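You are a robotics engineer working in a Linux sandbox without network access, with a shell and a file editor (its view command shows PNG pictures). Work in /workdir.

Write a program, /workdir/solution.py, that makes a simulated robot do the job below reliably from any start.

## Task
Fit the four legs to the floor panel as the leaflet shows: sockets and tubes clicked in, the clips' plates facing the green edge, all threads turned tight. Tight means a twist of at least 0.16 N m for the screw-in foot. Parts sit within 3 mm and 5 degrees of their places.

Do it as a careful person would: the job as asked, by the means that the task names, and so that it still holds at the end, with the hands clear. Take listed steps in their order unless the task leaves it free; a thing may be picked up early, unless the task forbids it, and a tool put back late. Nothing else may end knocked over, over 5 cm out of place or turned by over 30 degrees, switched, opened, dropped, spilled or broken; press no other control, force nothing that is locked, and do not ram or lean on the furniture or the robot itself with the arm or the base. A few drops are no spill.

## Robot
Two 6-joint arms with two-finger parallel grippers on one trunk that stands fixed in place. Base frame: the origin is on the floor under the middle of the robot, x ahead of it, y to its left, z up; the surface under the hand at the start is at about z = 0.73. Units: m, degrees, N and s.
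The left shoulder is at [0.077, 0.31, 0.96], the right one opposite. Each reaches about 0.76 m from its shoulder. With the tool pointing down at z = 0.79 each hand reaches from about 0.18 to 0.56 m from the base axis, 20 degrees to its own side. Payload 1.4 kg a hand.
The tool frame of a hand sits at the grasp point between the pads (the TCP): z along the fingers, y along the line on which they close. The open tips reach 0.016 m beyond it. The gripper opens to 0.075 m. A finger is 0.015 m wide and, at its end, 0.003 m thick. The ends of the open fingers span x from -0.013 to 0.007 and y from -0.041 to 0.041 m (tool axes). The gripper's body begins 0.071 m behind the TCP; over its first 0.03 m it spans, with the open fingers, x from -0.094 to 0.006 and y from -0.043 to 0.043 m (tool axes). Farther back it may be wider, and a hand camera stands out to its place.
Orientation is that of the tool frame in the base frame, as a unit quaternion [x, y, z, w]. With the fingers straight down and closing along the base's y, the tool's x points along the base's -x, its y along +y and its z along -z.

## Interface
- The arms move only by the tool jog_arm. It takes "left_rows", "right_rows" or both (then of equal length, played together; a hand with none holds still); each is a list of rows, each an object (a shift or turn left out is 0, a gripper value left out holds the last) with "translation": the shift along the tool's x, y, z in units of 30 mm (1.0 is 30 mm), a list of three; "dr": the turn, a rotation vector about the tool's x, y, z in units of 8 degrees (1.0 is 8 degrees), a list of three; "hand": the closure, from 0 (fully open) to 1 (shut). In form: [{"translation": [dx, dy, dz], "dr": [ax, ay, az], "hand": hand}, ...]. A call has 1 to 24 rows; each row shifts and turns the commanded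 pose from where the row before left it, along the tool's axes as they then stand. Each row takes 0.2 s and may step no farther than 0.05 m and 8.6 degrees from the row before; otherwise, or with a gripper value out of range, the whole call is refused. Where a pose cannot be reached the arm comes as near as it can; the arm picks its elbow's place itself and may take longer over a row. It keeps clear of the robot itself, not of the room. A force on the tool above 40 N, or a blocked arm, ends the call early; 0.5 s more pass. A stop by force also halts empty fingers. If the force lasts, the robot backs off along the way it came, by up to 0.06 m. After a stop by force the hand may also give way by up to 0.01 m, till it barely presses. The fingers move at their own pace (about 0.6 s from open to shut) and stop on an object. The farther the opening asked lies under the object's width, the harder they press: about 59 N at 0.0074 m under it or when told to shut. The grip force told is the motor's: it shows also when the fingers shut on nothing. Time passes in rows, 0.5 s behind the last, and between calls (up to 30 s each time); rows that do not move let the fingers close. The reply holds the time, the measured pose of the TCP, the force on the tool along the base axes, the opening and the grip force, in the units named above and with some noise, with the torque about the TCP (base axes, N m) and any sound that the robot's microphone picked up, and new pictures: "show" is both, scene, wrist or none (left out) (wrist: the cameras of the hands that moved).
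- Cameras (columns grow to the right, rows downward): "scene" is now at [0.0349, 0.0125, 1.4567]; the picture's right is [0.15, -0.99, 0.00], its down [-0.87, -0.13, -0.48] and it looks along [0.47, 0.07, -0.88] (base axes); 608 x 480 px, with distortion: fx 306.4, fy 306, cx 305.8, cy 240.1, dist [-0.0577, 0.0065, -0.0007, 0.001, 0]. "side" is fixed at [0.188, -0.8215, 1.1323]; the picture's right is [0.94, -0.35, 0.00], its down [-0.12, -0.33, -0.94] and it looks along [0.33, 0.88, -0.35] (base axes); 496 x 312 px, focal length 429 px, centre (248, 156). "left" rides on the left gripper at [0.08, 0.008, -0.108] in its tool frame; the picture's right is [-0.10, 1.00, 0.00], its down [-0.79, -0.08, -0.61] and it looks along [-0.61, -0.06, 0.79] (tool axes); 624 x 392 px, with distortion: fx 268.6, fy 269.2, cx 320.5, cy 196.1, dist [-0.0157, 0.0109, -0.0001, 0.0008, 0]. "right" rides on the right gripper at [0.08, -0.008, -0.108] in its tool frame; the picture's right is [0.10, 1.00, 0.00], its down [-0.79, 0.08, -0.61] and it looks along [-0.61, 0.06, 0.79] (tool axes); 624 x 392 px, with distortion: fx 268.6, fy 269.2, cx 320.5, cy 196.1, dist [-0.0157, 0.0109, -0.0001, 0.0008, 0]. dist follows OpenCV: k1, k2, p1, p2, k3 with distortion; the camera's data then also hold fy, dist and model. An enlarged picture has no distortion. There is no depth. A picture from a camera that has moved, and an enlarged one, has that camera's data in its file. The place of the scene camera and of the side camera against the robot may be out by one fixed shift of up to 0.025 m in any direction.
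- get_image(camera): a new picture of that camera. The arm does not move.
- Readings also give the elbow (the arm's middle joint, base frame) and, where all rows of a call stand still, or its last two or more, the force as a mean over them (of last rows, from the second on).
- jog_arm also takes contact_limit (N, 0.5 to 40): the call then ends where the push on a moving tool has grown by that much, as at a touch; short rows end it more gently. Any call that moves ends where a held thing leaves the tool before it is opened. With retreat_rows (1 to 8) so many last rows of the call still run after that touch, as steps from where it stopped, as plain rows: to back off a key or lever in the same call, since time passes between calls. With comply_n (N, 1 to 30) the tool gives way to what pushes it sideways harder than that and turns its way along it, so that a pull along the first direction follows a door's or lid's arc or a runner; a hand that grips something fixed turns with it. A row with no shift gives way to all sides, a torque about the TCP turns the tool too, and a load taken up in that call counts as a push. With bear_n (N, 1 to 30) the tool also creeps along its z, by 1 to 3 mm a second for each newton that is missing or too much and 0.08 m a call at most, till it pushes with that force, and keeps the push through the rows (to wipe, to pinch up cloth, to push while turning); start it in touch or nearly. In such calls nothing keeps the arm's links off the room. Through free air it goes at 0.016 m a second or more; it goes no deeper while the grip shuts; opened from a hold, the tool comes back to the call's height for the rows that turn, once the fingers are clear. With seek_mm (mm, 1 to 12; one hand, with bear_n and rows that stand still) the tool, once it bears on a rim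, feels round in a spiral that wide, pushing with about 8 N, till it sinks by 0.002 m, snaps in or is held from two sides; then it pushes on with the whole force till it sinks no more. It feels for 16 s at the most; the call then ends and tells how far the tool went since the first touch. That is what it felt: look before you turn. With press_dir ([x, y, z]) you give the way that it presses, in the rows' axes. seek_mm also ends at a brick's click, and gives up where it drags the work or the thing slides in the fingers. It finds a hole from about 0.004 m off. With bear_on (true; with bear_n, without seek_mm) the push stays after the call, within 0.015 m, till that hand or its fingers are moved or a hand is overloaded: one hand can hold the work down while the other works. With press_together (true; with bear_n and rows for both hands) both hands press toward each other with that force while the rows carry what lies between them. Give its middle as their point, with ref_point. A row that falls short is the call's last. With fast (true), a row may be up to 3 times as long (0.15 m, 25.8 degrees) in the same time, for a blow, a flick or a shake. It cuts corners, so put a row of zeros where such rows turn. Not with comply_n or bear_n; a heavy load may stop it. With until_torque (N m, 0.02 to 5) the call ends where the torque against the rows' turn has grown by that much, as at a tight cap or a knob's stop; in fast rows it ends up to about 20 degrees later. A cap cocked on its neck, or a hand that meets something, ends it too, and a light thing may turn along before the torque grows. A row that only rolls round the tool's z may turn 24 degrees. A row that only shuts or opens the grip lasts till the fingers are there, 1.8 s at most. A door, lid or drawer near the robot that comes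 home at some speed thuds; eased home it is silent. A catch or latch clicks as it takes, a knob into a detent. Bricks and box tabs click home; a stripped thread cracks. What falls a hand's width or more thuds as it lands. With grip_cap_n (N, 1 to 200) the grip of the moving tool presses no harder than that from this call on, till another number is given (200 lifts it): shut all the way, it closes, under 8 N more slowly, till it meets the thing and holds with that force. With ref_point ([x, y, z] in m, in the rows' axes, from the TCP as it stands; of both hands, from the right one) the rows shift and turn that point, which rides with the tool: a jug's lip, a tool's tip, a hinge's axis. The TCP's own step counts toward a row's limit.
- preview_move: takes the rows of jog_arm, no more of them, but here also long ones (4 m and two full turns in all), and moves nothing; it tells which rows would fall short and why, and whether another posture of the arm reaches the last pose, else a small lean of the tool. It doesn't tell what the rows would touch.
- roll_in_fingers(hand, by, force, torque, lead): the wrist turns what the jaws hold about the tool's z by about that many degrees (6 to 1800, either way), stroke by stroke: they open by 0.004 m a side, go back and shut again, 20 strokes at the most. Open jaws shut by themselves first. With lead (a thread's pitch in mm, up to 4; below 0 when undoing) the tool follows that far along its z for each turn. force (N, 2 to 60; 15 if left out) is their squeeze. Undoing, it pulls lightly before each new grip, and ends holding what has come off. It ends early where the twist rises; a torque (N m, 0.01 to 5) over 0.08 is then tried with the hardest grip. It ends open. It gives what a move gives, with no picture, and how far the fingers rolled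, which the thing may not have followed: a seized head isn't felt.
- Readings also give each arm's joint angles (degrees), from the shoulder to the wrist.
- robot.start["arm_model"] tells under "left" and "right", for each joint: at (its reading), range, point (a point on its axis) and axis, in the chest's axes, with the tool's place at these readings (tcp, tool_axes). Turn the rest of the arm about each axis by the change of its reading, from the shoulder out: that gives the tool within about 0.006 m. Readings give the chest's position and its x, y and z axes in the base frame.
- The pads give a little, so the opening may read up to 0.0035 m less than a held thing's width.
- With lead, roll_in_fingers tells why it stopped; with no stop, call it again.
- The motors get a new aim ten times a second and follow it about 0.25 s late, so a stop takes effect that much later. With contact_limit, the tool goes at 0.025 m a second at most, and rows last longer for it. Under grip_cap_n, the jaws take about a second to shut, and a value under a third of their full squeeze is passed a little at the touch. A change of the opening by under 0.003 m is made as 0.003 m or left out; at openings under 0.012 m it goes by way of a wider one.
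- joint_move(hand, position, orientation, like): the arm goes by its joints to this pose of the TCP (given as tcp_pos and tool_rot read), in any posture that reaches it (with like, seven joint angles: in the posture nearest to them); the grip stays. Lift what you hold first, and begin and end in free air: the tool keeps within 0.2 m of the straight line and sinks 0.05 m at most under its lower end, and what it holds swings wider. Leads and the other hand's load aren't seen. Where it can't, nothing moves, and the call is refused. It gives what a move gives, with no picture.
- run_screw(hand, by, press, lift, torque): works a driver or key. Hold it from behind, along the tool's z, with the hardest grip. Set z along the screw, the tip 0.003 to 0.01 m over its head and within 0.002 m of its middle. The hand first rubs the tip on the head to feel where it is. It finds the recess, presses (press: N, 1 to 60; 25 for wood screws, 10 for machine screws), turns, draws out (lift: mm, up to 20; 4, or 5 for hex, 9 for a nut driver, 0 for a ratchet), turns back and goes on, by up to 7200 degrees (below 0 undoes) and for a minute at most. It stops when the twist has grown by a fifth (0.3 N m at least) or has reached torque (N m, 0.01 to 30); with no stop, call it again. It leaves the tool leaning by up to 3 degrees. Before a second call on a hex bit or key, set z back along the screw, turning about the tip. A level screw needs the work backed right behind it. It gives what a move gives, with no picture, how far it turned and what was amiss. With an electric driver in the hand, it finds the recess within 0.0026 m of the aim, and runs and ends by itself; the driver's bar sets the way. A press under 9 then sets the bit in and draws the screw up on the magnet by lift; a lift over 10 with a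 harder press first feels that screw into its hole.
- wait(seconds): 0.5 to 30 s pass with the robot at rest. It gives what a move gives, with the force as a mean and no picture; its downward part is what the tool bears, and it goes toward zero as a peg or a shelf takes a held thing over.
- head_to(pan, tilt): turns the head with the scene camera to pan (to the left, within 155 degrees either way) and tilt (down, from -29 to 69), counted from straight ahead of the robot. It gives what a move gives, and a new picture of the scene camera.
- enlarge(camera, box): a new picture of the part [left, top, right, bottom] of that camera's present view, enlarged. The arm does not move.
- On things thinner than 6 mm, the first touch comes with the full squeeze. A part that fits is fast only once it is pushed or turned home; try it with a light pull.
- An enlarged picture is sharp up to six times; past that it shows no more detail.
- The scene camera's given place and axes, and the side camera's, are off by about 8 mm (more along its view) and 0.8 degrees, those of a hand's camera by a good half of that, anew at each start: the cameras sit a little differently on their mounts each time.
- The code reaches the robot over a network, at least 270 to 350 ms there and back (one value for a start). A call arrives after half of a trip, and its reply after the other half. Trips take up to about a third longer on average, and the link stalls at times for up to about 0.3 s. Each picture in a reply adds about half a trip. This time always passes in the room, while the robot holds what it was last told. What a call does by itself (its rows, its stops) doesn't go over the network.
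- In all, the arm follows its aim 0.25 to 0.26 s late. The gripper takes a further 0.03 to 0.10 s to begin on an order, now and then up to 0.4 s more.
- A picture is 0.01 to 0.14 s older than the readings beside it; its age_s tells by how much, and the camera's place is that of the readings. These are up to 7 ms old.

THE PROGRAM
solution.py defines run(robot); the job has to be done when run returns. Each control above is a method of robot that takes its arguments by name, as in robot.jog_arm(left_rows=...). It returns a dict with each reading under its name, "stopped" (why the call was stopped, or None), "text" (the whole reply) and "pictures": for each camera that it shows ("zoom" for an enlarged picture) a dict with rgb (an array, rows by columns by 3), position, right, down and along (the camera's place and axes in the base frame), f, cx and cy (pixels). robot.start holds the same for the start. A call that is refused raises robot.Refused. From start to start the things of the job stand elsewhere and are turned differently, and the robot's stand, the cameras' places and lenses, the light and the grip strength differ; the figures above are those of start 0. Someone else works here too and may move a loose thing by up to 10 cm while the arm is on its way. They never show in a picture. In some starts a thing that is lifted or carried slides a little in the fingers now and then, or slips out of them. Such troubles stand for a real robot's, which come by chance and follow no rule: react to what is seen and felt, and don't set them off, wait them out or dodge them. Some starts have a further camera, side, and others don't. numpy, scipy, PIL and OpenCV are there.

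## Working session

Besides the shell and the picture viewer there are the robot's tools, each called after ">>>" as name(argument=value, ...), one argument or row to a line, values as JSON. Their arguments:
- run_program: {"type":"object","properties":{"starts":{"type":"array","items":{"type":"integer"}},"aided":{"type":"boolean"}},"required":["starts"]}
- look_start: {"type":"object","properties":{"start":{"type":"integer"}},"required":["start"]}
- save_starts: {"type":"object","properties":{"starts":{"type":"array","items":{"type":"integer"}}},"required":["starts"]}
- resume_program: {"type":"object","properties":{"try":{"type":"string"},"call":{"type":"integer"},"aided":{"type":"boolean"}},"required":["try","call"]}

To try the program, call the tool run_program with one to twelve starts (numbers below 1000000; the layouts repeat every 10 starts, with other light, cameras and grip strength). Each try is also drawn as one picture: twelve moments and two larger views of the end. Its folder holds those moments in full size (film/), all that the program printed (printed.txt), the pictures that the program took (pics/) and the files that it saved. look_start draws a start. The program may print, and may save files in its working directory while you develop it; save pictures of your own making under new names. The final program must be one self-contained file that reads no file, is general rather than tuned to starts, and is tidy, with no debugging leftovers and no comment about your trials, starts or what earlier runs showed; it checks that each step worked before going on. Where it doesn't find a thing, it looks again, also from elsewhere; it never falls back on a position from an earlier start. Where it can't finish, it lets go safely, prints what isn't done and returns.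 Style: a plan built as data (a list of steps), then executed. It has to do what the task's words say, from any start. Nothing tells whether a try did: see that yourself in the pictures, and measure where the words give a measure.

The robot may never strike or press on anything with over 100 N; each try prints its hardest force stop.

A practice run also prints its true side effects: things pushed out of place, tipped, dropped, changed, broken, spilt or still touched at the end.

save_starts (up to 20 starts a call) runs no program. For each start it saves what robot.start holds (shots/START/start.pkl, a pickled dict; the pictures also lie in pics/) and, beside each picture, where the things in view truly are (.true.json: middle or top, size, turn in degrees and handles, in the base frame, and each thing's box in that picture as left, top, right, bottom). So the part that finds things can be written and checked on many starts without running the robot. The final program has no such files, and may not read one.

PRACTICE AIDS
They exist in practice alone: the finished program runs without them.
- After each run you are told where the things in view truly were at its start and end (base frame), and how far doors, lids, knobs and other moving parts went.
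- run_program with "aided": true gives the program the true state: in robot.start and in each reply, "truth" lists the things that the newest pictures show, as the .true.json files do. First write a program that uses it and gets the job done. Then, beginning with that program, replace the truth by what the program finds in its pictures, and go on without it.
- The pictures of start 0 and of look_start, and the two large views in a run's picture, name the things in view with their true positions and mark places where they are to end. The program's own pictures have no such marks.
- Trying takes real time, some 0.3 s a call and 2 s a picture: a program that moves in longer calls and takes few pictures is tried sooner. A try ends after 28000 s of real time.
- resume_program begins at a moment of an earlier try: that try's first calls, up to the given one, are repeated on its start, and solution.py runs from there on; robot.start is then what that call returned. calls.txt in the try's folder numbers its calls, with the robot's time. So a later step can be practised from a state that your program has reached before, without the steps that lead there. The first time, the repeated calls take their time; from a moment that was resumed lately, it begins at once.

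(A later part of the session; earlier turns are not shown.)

```bash
cd /workdir && cat src/f_move.py src/d_world.py
```

```text
# --------------------------------------------------------------------------------------
# Getting about and looking
# --------------------------------------------------------------------------------------

def park_joints(side):
    azimuth = -MIRROR[side] * 80 * DEG
    return solve_joints(side, pose(tool_axes(azimuth, 10 * DEG), ARM_BASE[side] + heading(azimuth) * 0.28 + EZ * 0.04))[0]


HEAD_LOOKS = ((0, 58), (14, 52), (-14, 64))         # pan, tilt


def gap_between(centres, radii, others, other_radii):
    gaps = norm(centres[..., :, None, :] - others[..., None, :, :], axis=-1) - radii[:, None] - other_radii
    return gaps.min((-1, -2))


class Cell:
    """The robot at its bench: both arms, the head's camera and what is known of the parts."""

    def __init__(self, robot):
        self.robot = robot
        self.arms = {side: Arm(robot, side, np.eye(4)) for side in SIDES}
        self.bench = None
        self.head_frame = None                      # the base frame in the board's frame, as the head's camera has it
        self.random = np.random.default_rng(0)

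    def other(self, arm):
        return self.arms[SIDES[arm.side == SIDES[0]]]

    # ---- ways through free air

    def _way(self, arm, corners_, width):
        """Samples a path through joint angles; returns them, the gap at each and the motion between them."""
        path = [corners_[0][None]]
        for a, b in zip(corners_, corners_[1:]):
            path.append(np.linspace(a, b, int(abs(b - a).max() / (5 * DEG)) + 3)[1:])
        path = np.concatenate(path)
        centres, radii = arm.balls(path, width)
        gaps = self.bench.gap(centres, radii)
        others, other_radii = self.other(arm).balls(self.other(arm).q)
        if norm(centres[:, -10:, None] - others[-10:], axis=-1).min() < 0.45:
            gaps = np.minimum(gaps, gap_between(centres, radii, others, other_radii))
        return path, gaps, norm(np.diff(centres, axis=0), axis=-1).max(1)

    def route(self, arm, q, width):
        """The quickest clear path to joint angles q, in rows that are the shorter the closer things are."""
        def raised(joints):
            T = arm.model.tool(joints)
            inward = unit((apply(arm.model.base, ARM_BASE[arm.side]) - T[:3, 3]) * [1, 1, 0])
            moves = [EZ * 0.05, EZ * 0.11, EZ * 0.05 + inward * 0.04, EZ * 0.12 + inward * 0.07, -T[:3, 2] * 0.07]
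            options, room = arm.model.joints(pose(p=np.array(moves)) @ T)
            return [[]] + [[option] for option in options[room > 3 * DEG]]

        ups, downs = raised(arm.goal), raised(q)
        high = np.array([(arm.goal[0] + q[0]) / 2, 5 * DEG, 85 * DEG, 55 * DEG, 0, (arm.goal[5] + q[5]) / 2])
        rounds = [[[]], [a + b for a, b in zip(ups[1:], downs[1:])], [a + b for a in ups for b in downs],
                  [a + [high] + b for a in ups for b in downs]]
        best = (np.inf, None, None, 0)
        for vias in rounds:
            for via in vias:
                path, gaps, moves = self._way(arm, [arm.goal, *via, q], width)
                travelled = np.concatenate([[0], np.cumsum(moves)])
                needed = np.minimum(np.minimum(gaps[0] + 0.25 * travelled, gaps[-1] + 0.25 * (travelled[-1] - travelled)), 0.02)
                lack = max(0, (needed - 3 * MM - gaps).max())
                times = np.concatenate([[0], np.cumsum(moves / np.clip(np.minimum(gaps[1:], gaps[:-1]), 0.012, 0.055))])
                cost = times[-1] + 3000 * lack
                if cost < best[0] and (lack == 0 or gaps[1:-1].min() > min(gaps[0], gaps[-1], 6 * MM) - MM):
                    best = (cost, path, times, lack)
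            if best[1] is not None and best[3] == 0:
                break
        _, path, times, _ = best
        if path is None:
            raise Trouble(f"no clear way for the {arm.side} arm")
        ticks = np.linspace(0, times[-1], int(times[-1]) + 2)
        ticks = np.concatenate([ticks[1:-1], [ticks[-1] - 0.3 * ticks[1]], ticks[-1:]])
        return np.stack([np.interp(ticks, times, column) for column in path.T], 1)

    def travel(self, arm, q, opening=None, **options):
        if abs(q - arm.goal).max() > 20 * DEG:
            arm.model.local = np.eye(4)
        path = self.route(arm, q, None if opening is None else max(arm.width, opening))
        arm.opening = arm.opening if opening is None else opening
        arm.follow(path, **options)

    def travel_to(self, arm, T, **options):
        self.park(self.other(arm))
        q, room = arm.model.joints(T)
        if room < 0:
            raise Trouble(f"the {arm.side} arm cannot reach that far")
        self.travel(arm, q, **options)

    def park(self, arm):
        q = park_joints(arm.side)
        if abs(arm.goal - q).max() > DEG:
            self.travel(arm, q, rest=0)
        if not arm.in_step:
            arm.jump(q)

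    # ---- the hands' cameras

    def hide_hand(self, view, arm):
        """Hides the hand that carries the view's camera."""
        tool = view.camera @ inverse(arm.model.lens())
        view.hide([apply(tool, piece) for piece in hand_pieces(arm.width)], int(view.focal[0] / 130) + 1)
        return view

    def hide_parts(self, view, keep=(), within=np.inf):
        """Hides the parts that are within so far of the camera, but for those to keep."""
        for part in self.bench.parts:
            ahead = (part.middle - view.eye) @ view.camera[:3, 2]
            if part not in keep and ahead > 0.05 and norm(part.middle - view.eye) < within:
                view.hide(part.pieces, int(view.focal[0] * (3 if part.state == "held" else 1.5) * MM / ahead) + 1)
        return view

    def wrist_view(self, arm):
        if arm.picture is None:
            arm.send([arm.aim] * 2, show=True)
        if arm.held and arm.held.state == "held":
            arm.held.pose = arm.tool @ arm.grip
        return self.hide_hand(View(arm.picture, arm.model.camera(arm.q)), arm)

    def close_view(self, arm, part):
        """An enlarged picture of a part from the hand's camera."""
        view = self.wrist_view(arm)
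        pixels = view.project(apply(part.pose, part.shape.points))
        low, high = pixels.min(0), pixels.max(0)
        half = view.size * np.clip(((high - low) / view.size).max() * 1.5, 1 / 6, 1) / 2
        middle = np.clip((low + high) / 2, half, view.size - half)
        box = np.round(np.concatenate([middle - half, middle + half])).astype(int).tolist()
        return self.hide_hand(View(self.robot.enlarge(camera=arm.side, box=box)["pictures"]["zoom"], view.camera), arm)

    def fix_mount(self, arm):
        """Finds the camera's true place on the hand from the outline of the open fingers."""
        view = View(arm.picture, arm.model.mount)
        fits = [fit(Fingers(arm.width), view, pose(p=view.camera[:3, 2] * depth), spread(0.005, 0.45), (16, 10, 6, 3, 2),
                    pivot=view.eye, in_pixels=True, expected=np.eye(4)) for depth in (0, -0.008, 0.008)]
        best = max(fits, key=lambda found: found.edges.support)
        if best.edges.support > 0.72:
            arm.model.learn_mount(inverse(best.pose) @ arm.model.mount, spread(0.4 * MM, 3.0))
        return best.edges.support > 0.72

    def fix(self, arm, leg=None):
        """Corrects where the hand is from the woodwork in its picture, and from what stands on the given leg.

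        Returns whether that worked.
        """
        bench, view = self.bench, self.wrist_view(arm)
        pivot = apply(arm.tool, EZ * 0.04)
        doubt = arm.model.doubt(arm.q, pivot)
        size = np.sqrt(np.trace(doubt[:3, :3])) + 0.15 * np.sqrt(np.trace(doubt[3:, 3:]))
        standing = [part for part in bench.parts if part.leg == leg and part.state == "fitted" and part.kind in ("socket", "tube")]
        landmarks = []
        if standing:
            own_view = self.hide_parts(view.copy(), standing, norm(standing[0].middle - view.eye) + 0.01)
            landmarks = [(own_view, LEG if len(standing) > 1 else SHAPES["socket"], shift(*LEG_PLACES[leg], PANEL_TOP))]
        self.hide_parts(view)
        near, wide = (8, 5, 3, 2), (16, 12, 8, 5, 3, 2)
        for far_off, play, reaches in ((size > 0.012, 0.5 * MM, wide if size > 0.005 else near), (False, 4 * MM, wide), (True, 4 * MM, wide)):
            trial = view.copy()
            if far_off:
                doubt = doubt + spread(0.007, 1)
                search_camera(trial, bench.panel, pivot, np.sqrt(doubt[0, 0]), np.sqrt(doubt[3, 3]) / DEG)
            panel, covariance, fixed, top = locate_camera(trial, bench.panel, pivot, 4 * doubt + spread(0.002, 0.5), play, reaches, landmarks)
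            hits = np.concatenate([fixed.hit, top.hit])
            enough = hits.sum() > 30 or (hits.sum() > 11 and hits.mean() > 0.8 and reaches is near)
            if enough and all(len(edges.hit) < 25 or edges.support > 0.45 for edges in (fixed, top)):
                arm.model.learn(arm.q, trial.camera, pivot, covariance)
                bench.move_panel(panel)
                return True
        return False

    def sight(self, arm, part):
        """Finds a part's exact pose with the hand's camera. Returns whether it is about where it was thought to be."""
        loose = part.leg is None
        carriers = [other for other in self.bench.parts if not loose and other.leg == part.leg and other.kind in ("socket", "tube")]
        view = self.hide_parts(self.close_view(arm, part), [part, *carriers], norm(part.middle - arm.model.camera(arm.q)[:3, 3]))
        if loose:
            doubt = spread([0.003, 0.003, 0.002], [3, 3, 10])
            steps = [(x, y, 0, 0, 0, turn * DEG) for x, y, turn in corners((-0.007, 0, 0.007), (-0.007, 0, 0.007), (-12, 0, 12))]
        else:
            doubt = spread([0.0015, 0.0015, 0.003], [2, 2, 6])
            steps = [(0, 0, z, 0, 0, turn * DEG) for z in (-0.006, 0, 0.006) for turn in range(-24, 25, 12)]
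        found = fit_widely(part.shape, view, part.pose, doubt, apply(part.pose, part.shape.middle * loose), steps)
        if part.kind == "tube" and loose:
            turned = fit(part.shape, view, found.pose @ END_FOR_END, doubt, CLOSE_REACHES[2:])
            if turned.edges.share(CREASE, STRIPE) > found.edges.share(CREASE, STRIPE) + 0.15:
                found = turned
        if found.edges.support < 0.45:
            return False
        slide = rested(part.shape, found.pose, view.eye, self.bench.panel) @ inverse(found.pose)
        if loose and 1.5 * MM < norm(slide[:3, 3]) < 7 * MM:     # it does lie on the woodwork, so the hand is that far off
            found.pose, arm.model.local = slide @ found.pose, slide @ arm.model.local
        change, part.pose = mismatch(part.pose, found.pose, part.middle), found.pose
        return norm(change[:3]) < 0.009 and norm(change[3:]) < 12 * DEG

    def look_in_hand(self, arm):
        """Finds how the held part lies in the fingers. Returns how far its leading end has shifted."""
        part, before = arm.held, arm.grip
        view = self.close_view(arm, part)
        view.camera = arm.model.lens()
        slides = [(x, 0, z, 0, turn * DEG, 0) for x, z, turn in corners((-0.006, 0, 0.006), (-0.006, 0, 0.006), range(-24, 25, 12))]
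        found = fit_widely(part.shape, view, before, spread([0.003, 0.001, 0.003], [1.5, 5, 3]), PAD, slides)
        if found.edges.support < 0.4:
            raise Trouble(f"the {part.kind} is not to be made out in the fingers")
        arm.grip = found.pose
        tip = EZ * SEATS[part.kind].tip
        return norm(apply(arm.grip, tip) - apply(before, tip))

    def look_down(self, arm, x, y, lean=0, turn=0, tilt=0, reach=None):
        """Holds the open hand over the bench, toward the place x, y, and takes a picture. Returns whether it can."""
        shoulder = apply(arm.model.base, ARM_BASE[arm.side])
        toward, m = np.array([x, y]) - shoulder[:2], -MIRROR[arm.side]
        azimuth = np.arctan2(toward[1], toward[0])
        axes = tool_axes(azimuth, lean * DEG) @ rot(EX * m * tilt * DEG) @ rot(EZ * m * turn * DEG)
        place = shoulder + heading(azimuth) * (reach or np.clip(norm(toward), 0.3, 0.45)) - EZ * 0.025
        if arm.model.joints(pose(axes, place))[1] < 2 * DEG:
            return False
        self.travel_to(arm, pose(axes, place), opening=OPEN, show=True, rest=3)
        return True

    def calibrate(self, arm):
        """Shows the board to the hand's camera from several postures."""
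        mounted = False
        for y, reach, lean, turn, tilt in ((0.2, 0.37, 0, 0, 0), (0.05, 0.42, 5, -60, 20), (0.25, 0.40, 5, 60, -15),
                                           (0.05, 0.48, 25, 0, 0), (0.3, 0.36, -10, -20, 10), (0.15, 0.4, 0, 30, 0)):
            if (not mounted or len(arm.model.fixes) < 4) and self.look_down(arm, 0, -MIRROR[arm.side] * y, lean, turn, tilt, reach):
                mounted = mounted or self.fix_mount(arm)
                self.fix(arm)
        if len(arm.model.fixes) < 2:
            raise Trouble(f"the {arm.side} hand's camera cannot make out the board")
        self.bench.base = nudged(arm.model.base, arm.model.x[:6])

    # ---- the head's camera

    def find_board(self):
        for side, arm in self.arms.items():
            arm.jump(park_joints(side))
        for pan, tilt in HEAD_LOOKS:
            picture = self.robot.head_to(pan=pan, tilt=tilt)["pictures"]["scene"]
            view = View(picture, stated_camera(picture))
            board = search_board(view)
            if board is None:
                continue
            view.camera = inverse(board) @ view.camera
            if locate_camera(view, np.eye(4), EZ * 0.75, spread(0.02, 2), 0.002, (5, 3, 2))[2].support > 0.35:
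                self.head_frame = view.camera @ inverse(stated_camera(picture))
                board = inverse(self.head_frame)
                base = inverse(pose(rot(EZ * np.arctan2(board[1, 0], board[0, 0])), apply(board, EZ * 0.75) * [1, 1, 0]))
                self.bench = Bench(base)
                for arm in self.arms.values():
                    arm.model.base = base
                return
        raise Trouble("the kit's board is not to be seen")

    def head_view(self, pan, tilt):
        """A sharp view of the whole bench, put together from enlarged pictures; it also tells where the panel lies."""
        bench, picture = self.bench, self.robot.head_to(pan=pan, tilt=tilt)["pictures"]["scene"]
        overview = View(picture, self.head_frame @ stated_camera(picture))
        locate_camera(overview, bench.panel, EZ * 0.75, spread(0.008, 1), 0.002, (6, 4, 3, 2))
        zone = overview.project(corners((TABLE[0], 0.235), TABLE[2:4], (TABLE_TOP, 0.775)))
        low, high = np.maximum(zone.min(0), 0), np.minimum(zone.max(0), overview.size)
        size = overview.size / 4.8
        xs, ys = (np.linspace(a, b - n, int(np.ceil((b - a - 8) / (n - 8)))) for a, b, n in zip(low, high, size))
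        boxes = [np.round([x, y, x + size[0], y + size[1]]).astype(int).tolist() for x, y in itertools.product(xs, ys)]
        view = stitched(overview, [self.robot.enlarge(camera="scene", box=box)["pictures"]["zoom"] for box in boxes])
        for start in (bench.panel, search_panel(view)):
            trial = self.hide_parts(view.copy())
            panel, _, fixed, top = locate_camera(trial, start, EZ * 0.75, spread(0.004, 0.4), 0.006, (18, 10, 6, 3, 2))
            if min(fixed.support, top.support) > 0.45:
                bench.move_panel(panel)
                return view.copy(camera=trial.camera)
        raise Trouble("the panel is not to be made out")

    # ---- taking stock

    def check_legs(self, view):
        """Sees what is on each leg, save for sockets and tubes that have clicked in."""
        bench, finder = self.bench, Finder(view.copy(), self.bench.panel)
        for kind, leg in reversed(ORDER):
            part, carrier = bench.on_leg(kind, leg), SEATS[kind].carrier
            if (carrier is None or bench.fitted(carrier, leg)) and not (kind in ("socket", "tube") and bench.fitted(kind, leg)):
                guess = finder.seated(kind, bench.seat(kind, leg))
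                if guess.score > (0.45 if part else 0.6):
                    if part is None:
                        part = Part(kind, guess.pose, "placed", leg)
                        bench.parts.append(part)
                    part.pose = guess.pose
                    part.state = part.state if bench.looks_home(part, 3.5 * DEG) else "placed"
                elif part and part.state != "fitted":
                    bench.parts.remove(part)
            if bench.on_leg(kind, leg):
                finder.claim(SHAPES[kind], bench.on_leg(kind, leg).pose)

    def search(self, view, last_seen=()):
        """Adds the parts that are missing and show in the view, looking first where some were last seen."""
        finder = Finder(view, self.bench.panel)
        for part in self.bench.parts:
            if (part.middle - view.eye) @ view.camera[:3, 2] > 0.05:
                finder.claim(part.shape, part.pose)
        for guess in sorted(finder.search([Guess(part.kind, part.pose, False) for part in last_seen]), key=lambda g: -g.score):
            if self.bench.missing(guess.kind) > 0:
                self.bench.parts.append(Part(guess.kind, guess.pose))

    def survey(self):
        """Takes stock of the bench anew with the head's camera, turning the head for what is missing."""
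        bench, seen = self.bench, False
        for arm in self.arms.values():
            self.park(arm)
        for pan, tilt in HEAD_LOOKS:
            if not seen or any(bench.missing(kind) > 0 for kind in SEATS):
                try:
                    view = self.head_view(pan, tilt)
                except Trouble:
                    continue
                last_seen = [] if seen else [part for part in bench.parts if part.state == "loose"]
                if not seen:
                    bench.parts = [part for part in bench.parts if part.state != "loose"]
                    self.check_legs(view)
                self.search(view, last_seen)
                seen = True
        if not seen:
            raise Trouble("the panel is not to be made out")

    def sweep(self, kind):
        """Looks for a missing part from close by, with the hands' cameras."""
        for arm, y, (x, lean) in itertools.product(self.arms.values(), (0.08, 0.28, 0.48), ((-0.2, -15), (0.05, 5))):
            if not self.bench.loose(kind) and self.look_down(arm, x, -MIRROR[arm.side] * y, lean):
                self.fix(arm)
                self.search(self.wrist_view(arm))


# --------------------------------------------------------------------------------------
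# Keeping clear: the hand and arm as balls, the bench as boxes
# --------------------------------------------------------------------------------------

OPEN = 0.075
PAD = np.array([-3, 0, 6]) * MM                     # the point between the pads that a part's axis is put on
FINGER_BALLS = np.array([(x, r, z, r) for z, r, xs in (
    (14.5, 1.5, (-4.5, 0, 5)), (7, 2, (-10, -3, 4.5)), (-3, 2.5, (-18, -7, 4.5)), (-14, 3.5, (-25, -11, 4)),
    (-28, 6, (-33, -16, 2)), (-44, 11, (-48, -26, -3)), (-58, 12, (-80, -56, -30, -4))) for x in xs]) * MM
HAND_BALLS = np.array([(x, y, -84, 20) for x in (-76, -44, -12) for y in (-30, 0, 30)]
                      + [(-44, 0, -120, 33), (-44, 0, -165, 36), (15, 0, -130, 13), (40, 0, -130, 13),
                         (65, 0, -128, 14), (89, -8, -122, 16), (89, 8, -122, 16)]) * MM
PART_BALLS = {kind: np.array(balls) * MM for kind, balls in {
    "socket": [(0, 0, 8, 29)], "tube": [(0, 0, z, 19) for z in (12, 36, 60, 84)],
    "foot": [(0, 0, 7, 26), (0, 0, -14, 12)], "clip": [(0, 0, 9, 23), (-24, 0, 9, 23)]}.items()}


def hand_balls(width):
    finger = FINGER_BALLS + [0, width / 2, 0, 0]
    return np.concatenate([finger, finger * [1, -1, 1, 1], HAND_BALLS])


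def hand_pieces(width):
    """The fingers and the gripper's body as convex pieces in the tool's frame."""
    cuts = [corners((x0, x1), (0, thick), (z,)) * MM + EY * width / 2
            for z, x0, x1, thick in ((16, -6, 6.5, 2.5), (-13, -28, 7.5, 7), (-45, -52, 8, 22), (-66, -94, 8, 22))]
    finger = [np.concatenate(pair) for pair in zip(cuts, cuts[1:])]
    return finger + [piece * [1, -1, 1] for piece in finger] + [corners((-96, 8), (-60, 60), (-100, -60)) * MM]


def link_balls(joints):
    """Balls along the upper arm, forearm and wrist, from the joints' points (..., 6, 3)."""
    spans = ((1, 2, (0.35, 0.7, 1.0), 0.055), (2, 3, (0.25, 0.5, 0.75, 1.0), 0.045), (3, 4, (0.5,), 0.042))
    centres = [joints[..., a, :] * (1 - t) + joints[..., b, :] * t for a, b, ts, _ in spans for t in ts]
    return np.stack(centres, -2), np.array([radius for _, _, ts, radius in spans for _ in ts])


def slab(x0, x1, y0, y1, top, bottom=0.68):
    low, high = np.array([x0, y0, bottom]), np.array([x1, y1, top])
    return pose(p=(low + high) / 2), (high - low) / 2


LEAFLET = (shift(0.212, 0.13, TABLE_TOP) @ pose(rot(EY * 27 * DEG)) @ shift(0.05, 0, 0.185), np.array([0.05, 0.27, 0.125]))
TOOL_STAND = (slab(0.224, 0.29, -0.361, -0.183, 0.795), slab(0.222, 0.276, -0.25, -0.206, 0.957),
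              slab(0.239, 0.271, -0.327, -0.295, 0.927))
ROBOT_BODY = (slab(-0.17, 0.172, -0.45, 0.45, 0.86, 0.78), slab(-0.05, 0.05, -0.05, 0.05, 1.6))


@dataclass(frozen=True)
class Seat:
    """How a kind of part goes onto a leg."""
    height: float                                   # of the part's origin when it is pushed in
    tip: float                                      # z of its leading end
    depth: float                                    # how far it slides in
    carrier: str                                    # the part that it goes onto


SEATS = {"socket": Seat(0.757, -0.011, 0.011, None), "tube": Seat(0.761, 0.0, 0.022, "socket"),
         "clip": Seat(0.783, 0.0, 0.073, "tube"), "foot": Seat(0.865, -0.022, 0.013, "tube")}
ORDER = [(kind, leg) for kind in SEATS for leg in range(4) if kind != "clip" or LEG_PLACES[leg, 0] < 0]
LAST_LEG = ORDER[-1][1]
THREAD_PITCH, THREAD_TURN = 3 * MM, 1095 * DEG      # from where the foot drops in to its stop


@dataclass(eq=False)
class Part:
    kind: str
    pose: np.ndarray
    state: str = "loose"                            # loose, held, placed (on its leg, not yet home) or fitted
    leg: int = None
    shifted: bool = False                           # whether it has been set down where there is room round it
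    turned: float = 0.0                             # how far a foot has been screwed in

    @property
    def shape(self):
        return (SHAPES if self.leg is None else MOUNTED)[self.kind]

    @property
    def middle(self):
        return apply(self.pose, self.shape.middle)

    @property
    def pieces(self):
        return [apply(self.pose, piece) for piece in self.shape.pieces]


class Bench:
    """What stands round the robot, in the board's frame."""

    def __init__(self, base):
        self.parts = []
        self.panel = np.eye(4)
        self.base = base                            # the pose of the robot's base

    def move_panel(self, T):
        for part in self.parts:
            if part.leg is not None:
                part.pose = T @ inverse(self.panel) @ part.pose
        self.panel = T

    def seat(self, kind, leg):
        return self.panel @ shift(*LEG_PLACES[leg], SEATS[kind].height)

    def on_leg(self, kind, leg):
        return next((part for part in self.parts if part.kind == kind and part.leg == leg), None)

    def loose(self, kind):
        return [part for part in self.parts if part.kind == kind and part.state == "loose"]

    def ahead(self, kind):
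        """The bench as it will be when only the last part of this kind is left to fit."""
        bench = copy.copy(self)
        bench.parts = [part for part in self.parts if part.state == "loose"]
        bench.parts += [Part(k, self.seat(k, leg), "fitted", leg) for k, leg in ORDER[:ORDER.index((kind, LAST_LEG))]]
        return bench

    def fitted(self, kind, leg):
        part = self.on_leg(kind, leg)
        return part is not None and part.state == "fitted"

    def askew(self, clip):
        """How far a clip on its leg is turned from facing the green edge."""
        x = self.panel[:3, :3].T @ clip.pose[:3, 0]
        return np.arctan2(x[1], x[0])

    def looks_home(self, part, askew):
        low = SEATS[part.kind].height - (part.kind == "foot") * THREAD_PITCH * THREAD_TURN / (2 * np.pi)
        return part.pose[2, 3] < low + 3 * MM and (part.kind != "clip" or abs(self.askew(part)) < askew)

    def missing(self, kind):
        """How many parts of this kind are not accounted for."""
        return sum(k == kind for k, _ in ORDER) - sum(part.kind == kind for part in self.parts)

    def on_panel(self, part):
        x, y, _ = apply(inverse(self.panel), part.middle)
        return PANEL[0] < x < PANEL[1] and PANEL[2] < y < PANEL[3]

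    def gap(self, centres, radii, skip=(), most=0.06, woodwork=True):
        """The least gap between each set of balls (..., balls, 3) and everything but the skipped parts."""
        shape = centres.shape[:-1]
        centres, radii = centres.reshape(-1, 3), np.broadcast_to(radii, shape).ravel()
        gap = np.full(len(centres), most)
        low = np.flatnonzero(centres[:, 2] - radii < 0.885 + most)
        panel, panel_half = slab(*PANEL)
        floor = [slab(*block) for block in (TABLE, BOARD, *RACKS)] + [(self.panel @ panel, panel_half)]
        lowest = low[centres[low, 2] - radii[low] < RACKS[:, 4].max() + most]
        tall = [LEAFLET, *TOOL_STAND] + [(self.base @ T, half) for T, half in ROBOT_BODY]
        for boxes, chosen, margin in ((floor if woodwork else [], lowest, 0), (tall, slice(None), 0.008)):
            for T, half in boxes:
                a, b, c = abs(T[:3, :3].T @ (centres[chosen] - T[:3, 3]).T) - half[:, None]
                outside = np.sqrt(np.maximum(a, 0) ** 2 + np.maximum(b, 0) ** 2 + np.maximum(c, 0) ** 2)
                inside = np.minimum(np.maximum(np.maximum(a, b), c), 0)
                gap[chosen] = np.minimum(gap[chosen], outside + inside - radii[chosen] - margin)
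        x, y, z = centres[low].T
        for part in self.parts:
            if part.state != "held" and part not in skip:
                px, py, pz = part.middle
                near = low[(x - px) ** 2 + (y - py) ** 2 + (z - pz) ** 2 < (part.shape.radius + most + radii[low]) ** 2]
                if len(near):
                    gap[near] = np.minimum(gap[near], part.shape.distance(apply(inverse(part.pose), centres[near])) - radii[near])
        return gap.reshape(shape).min(-1)
```

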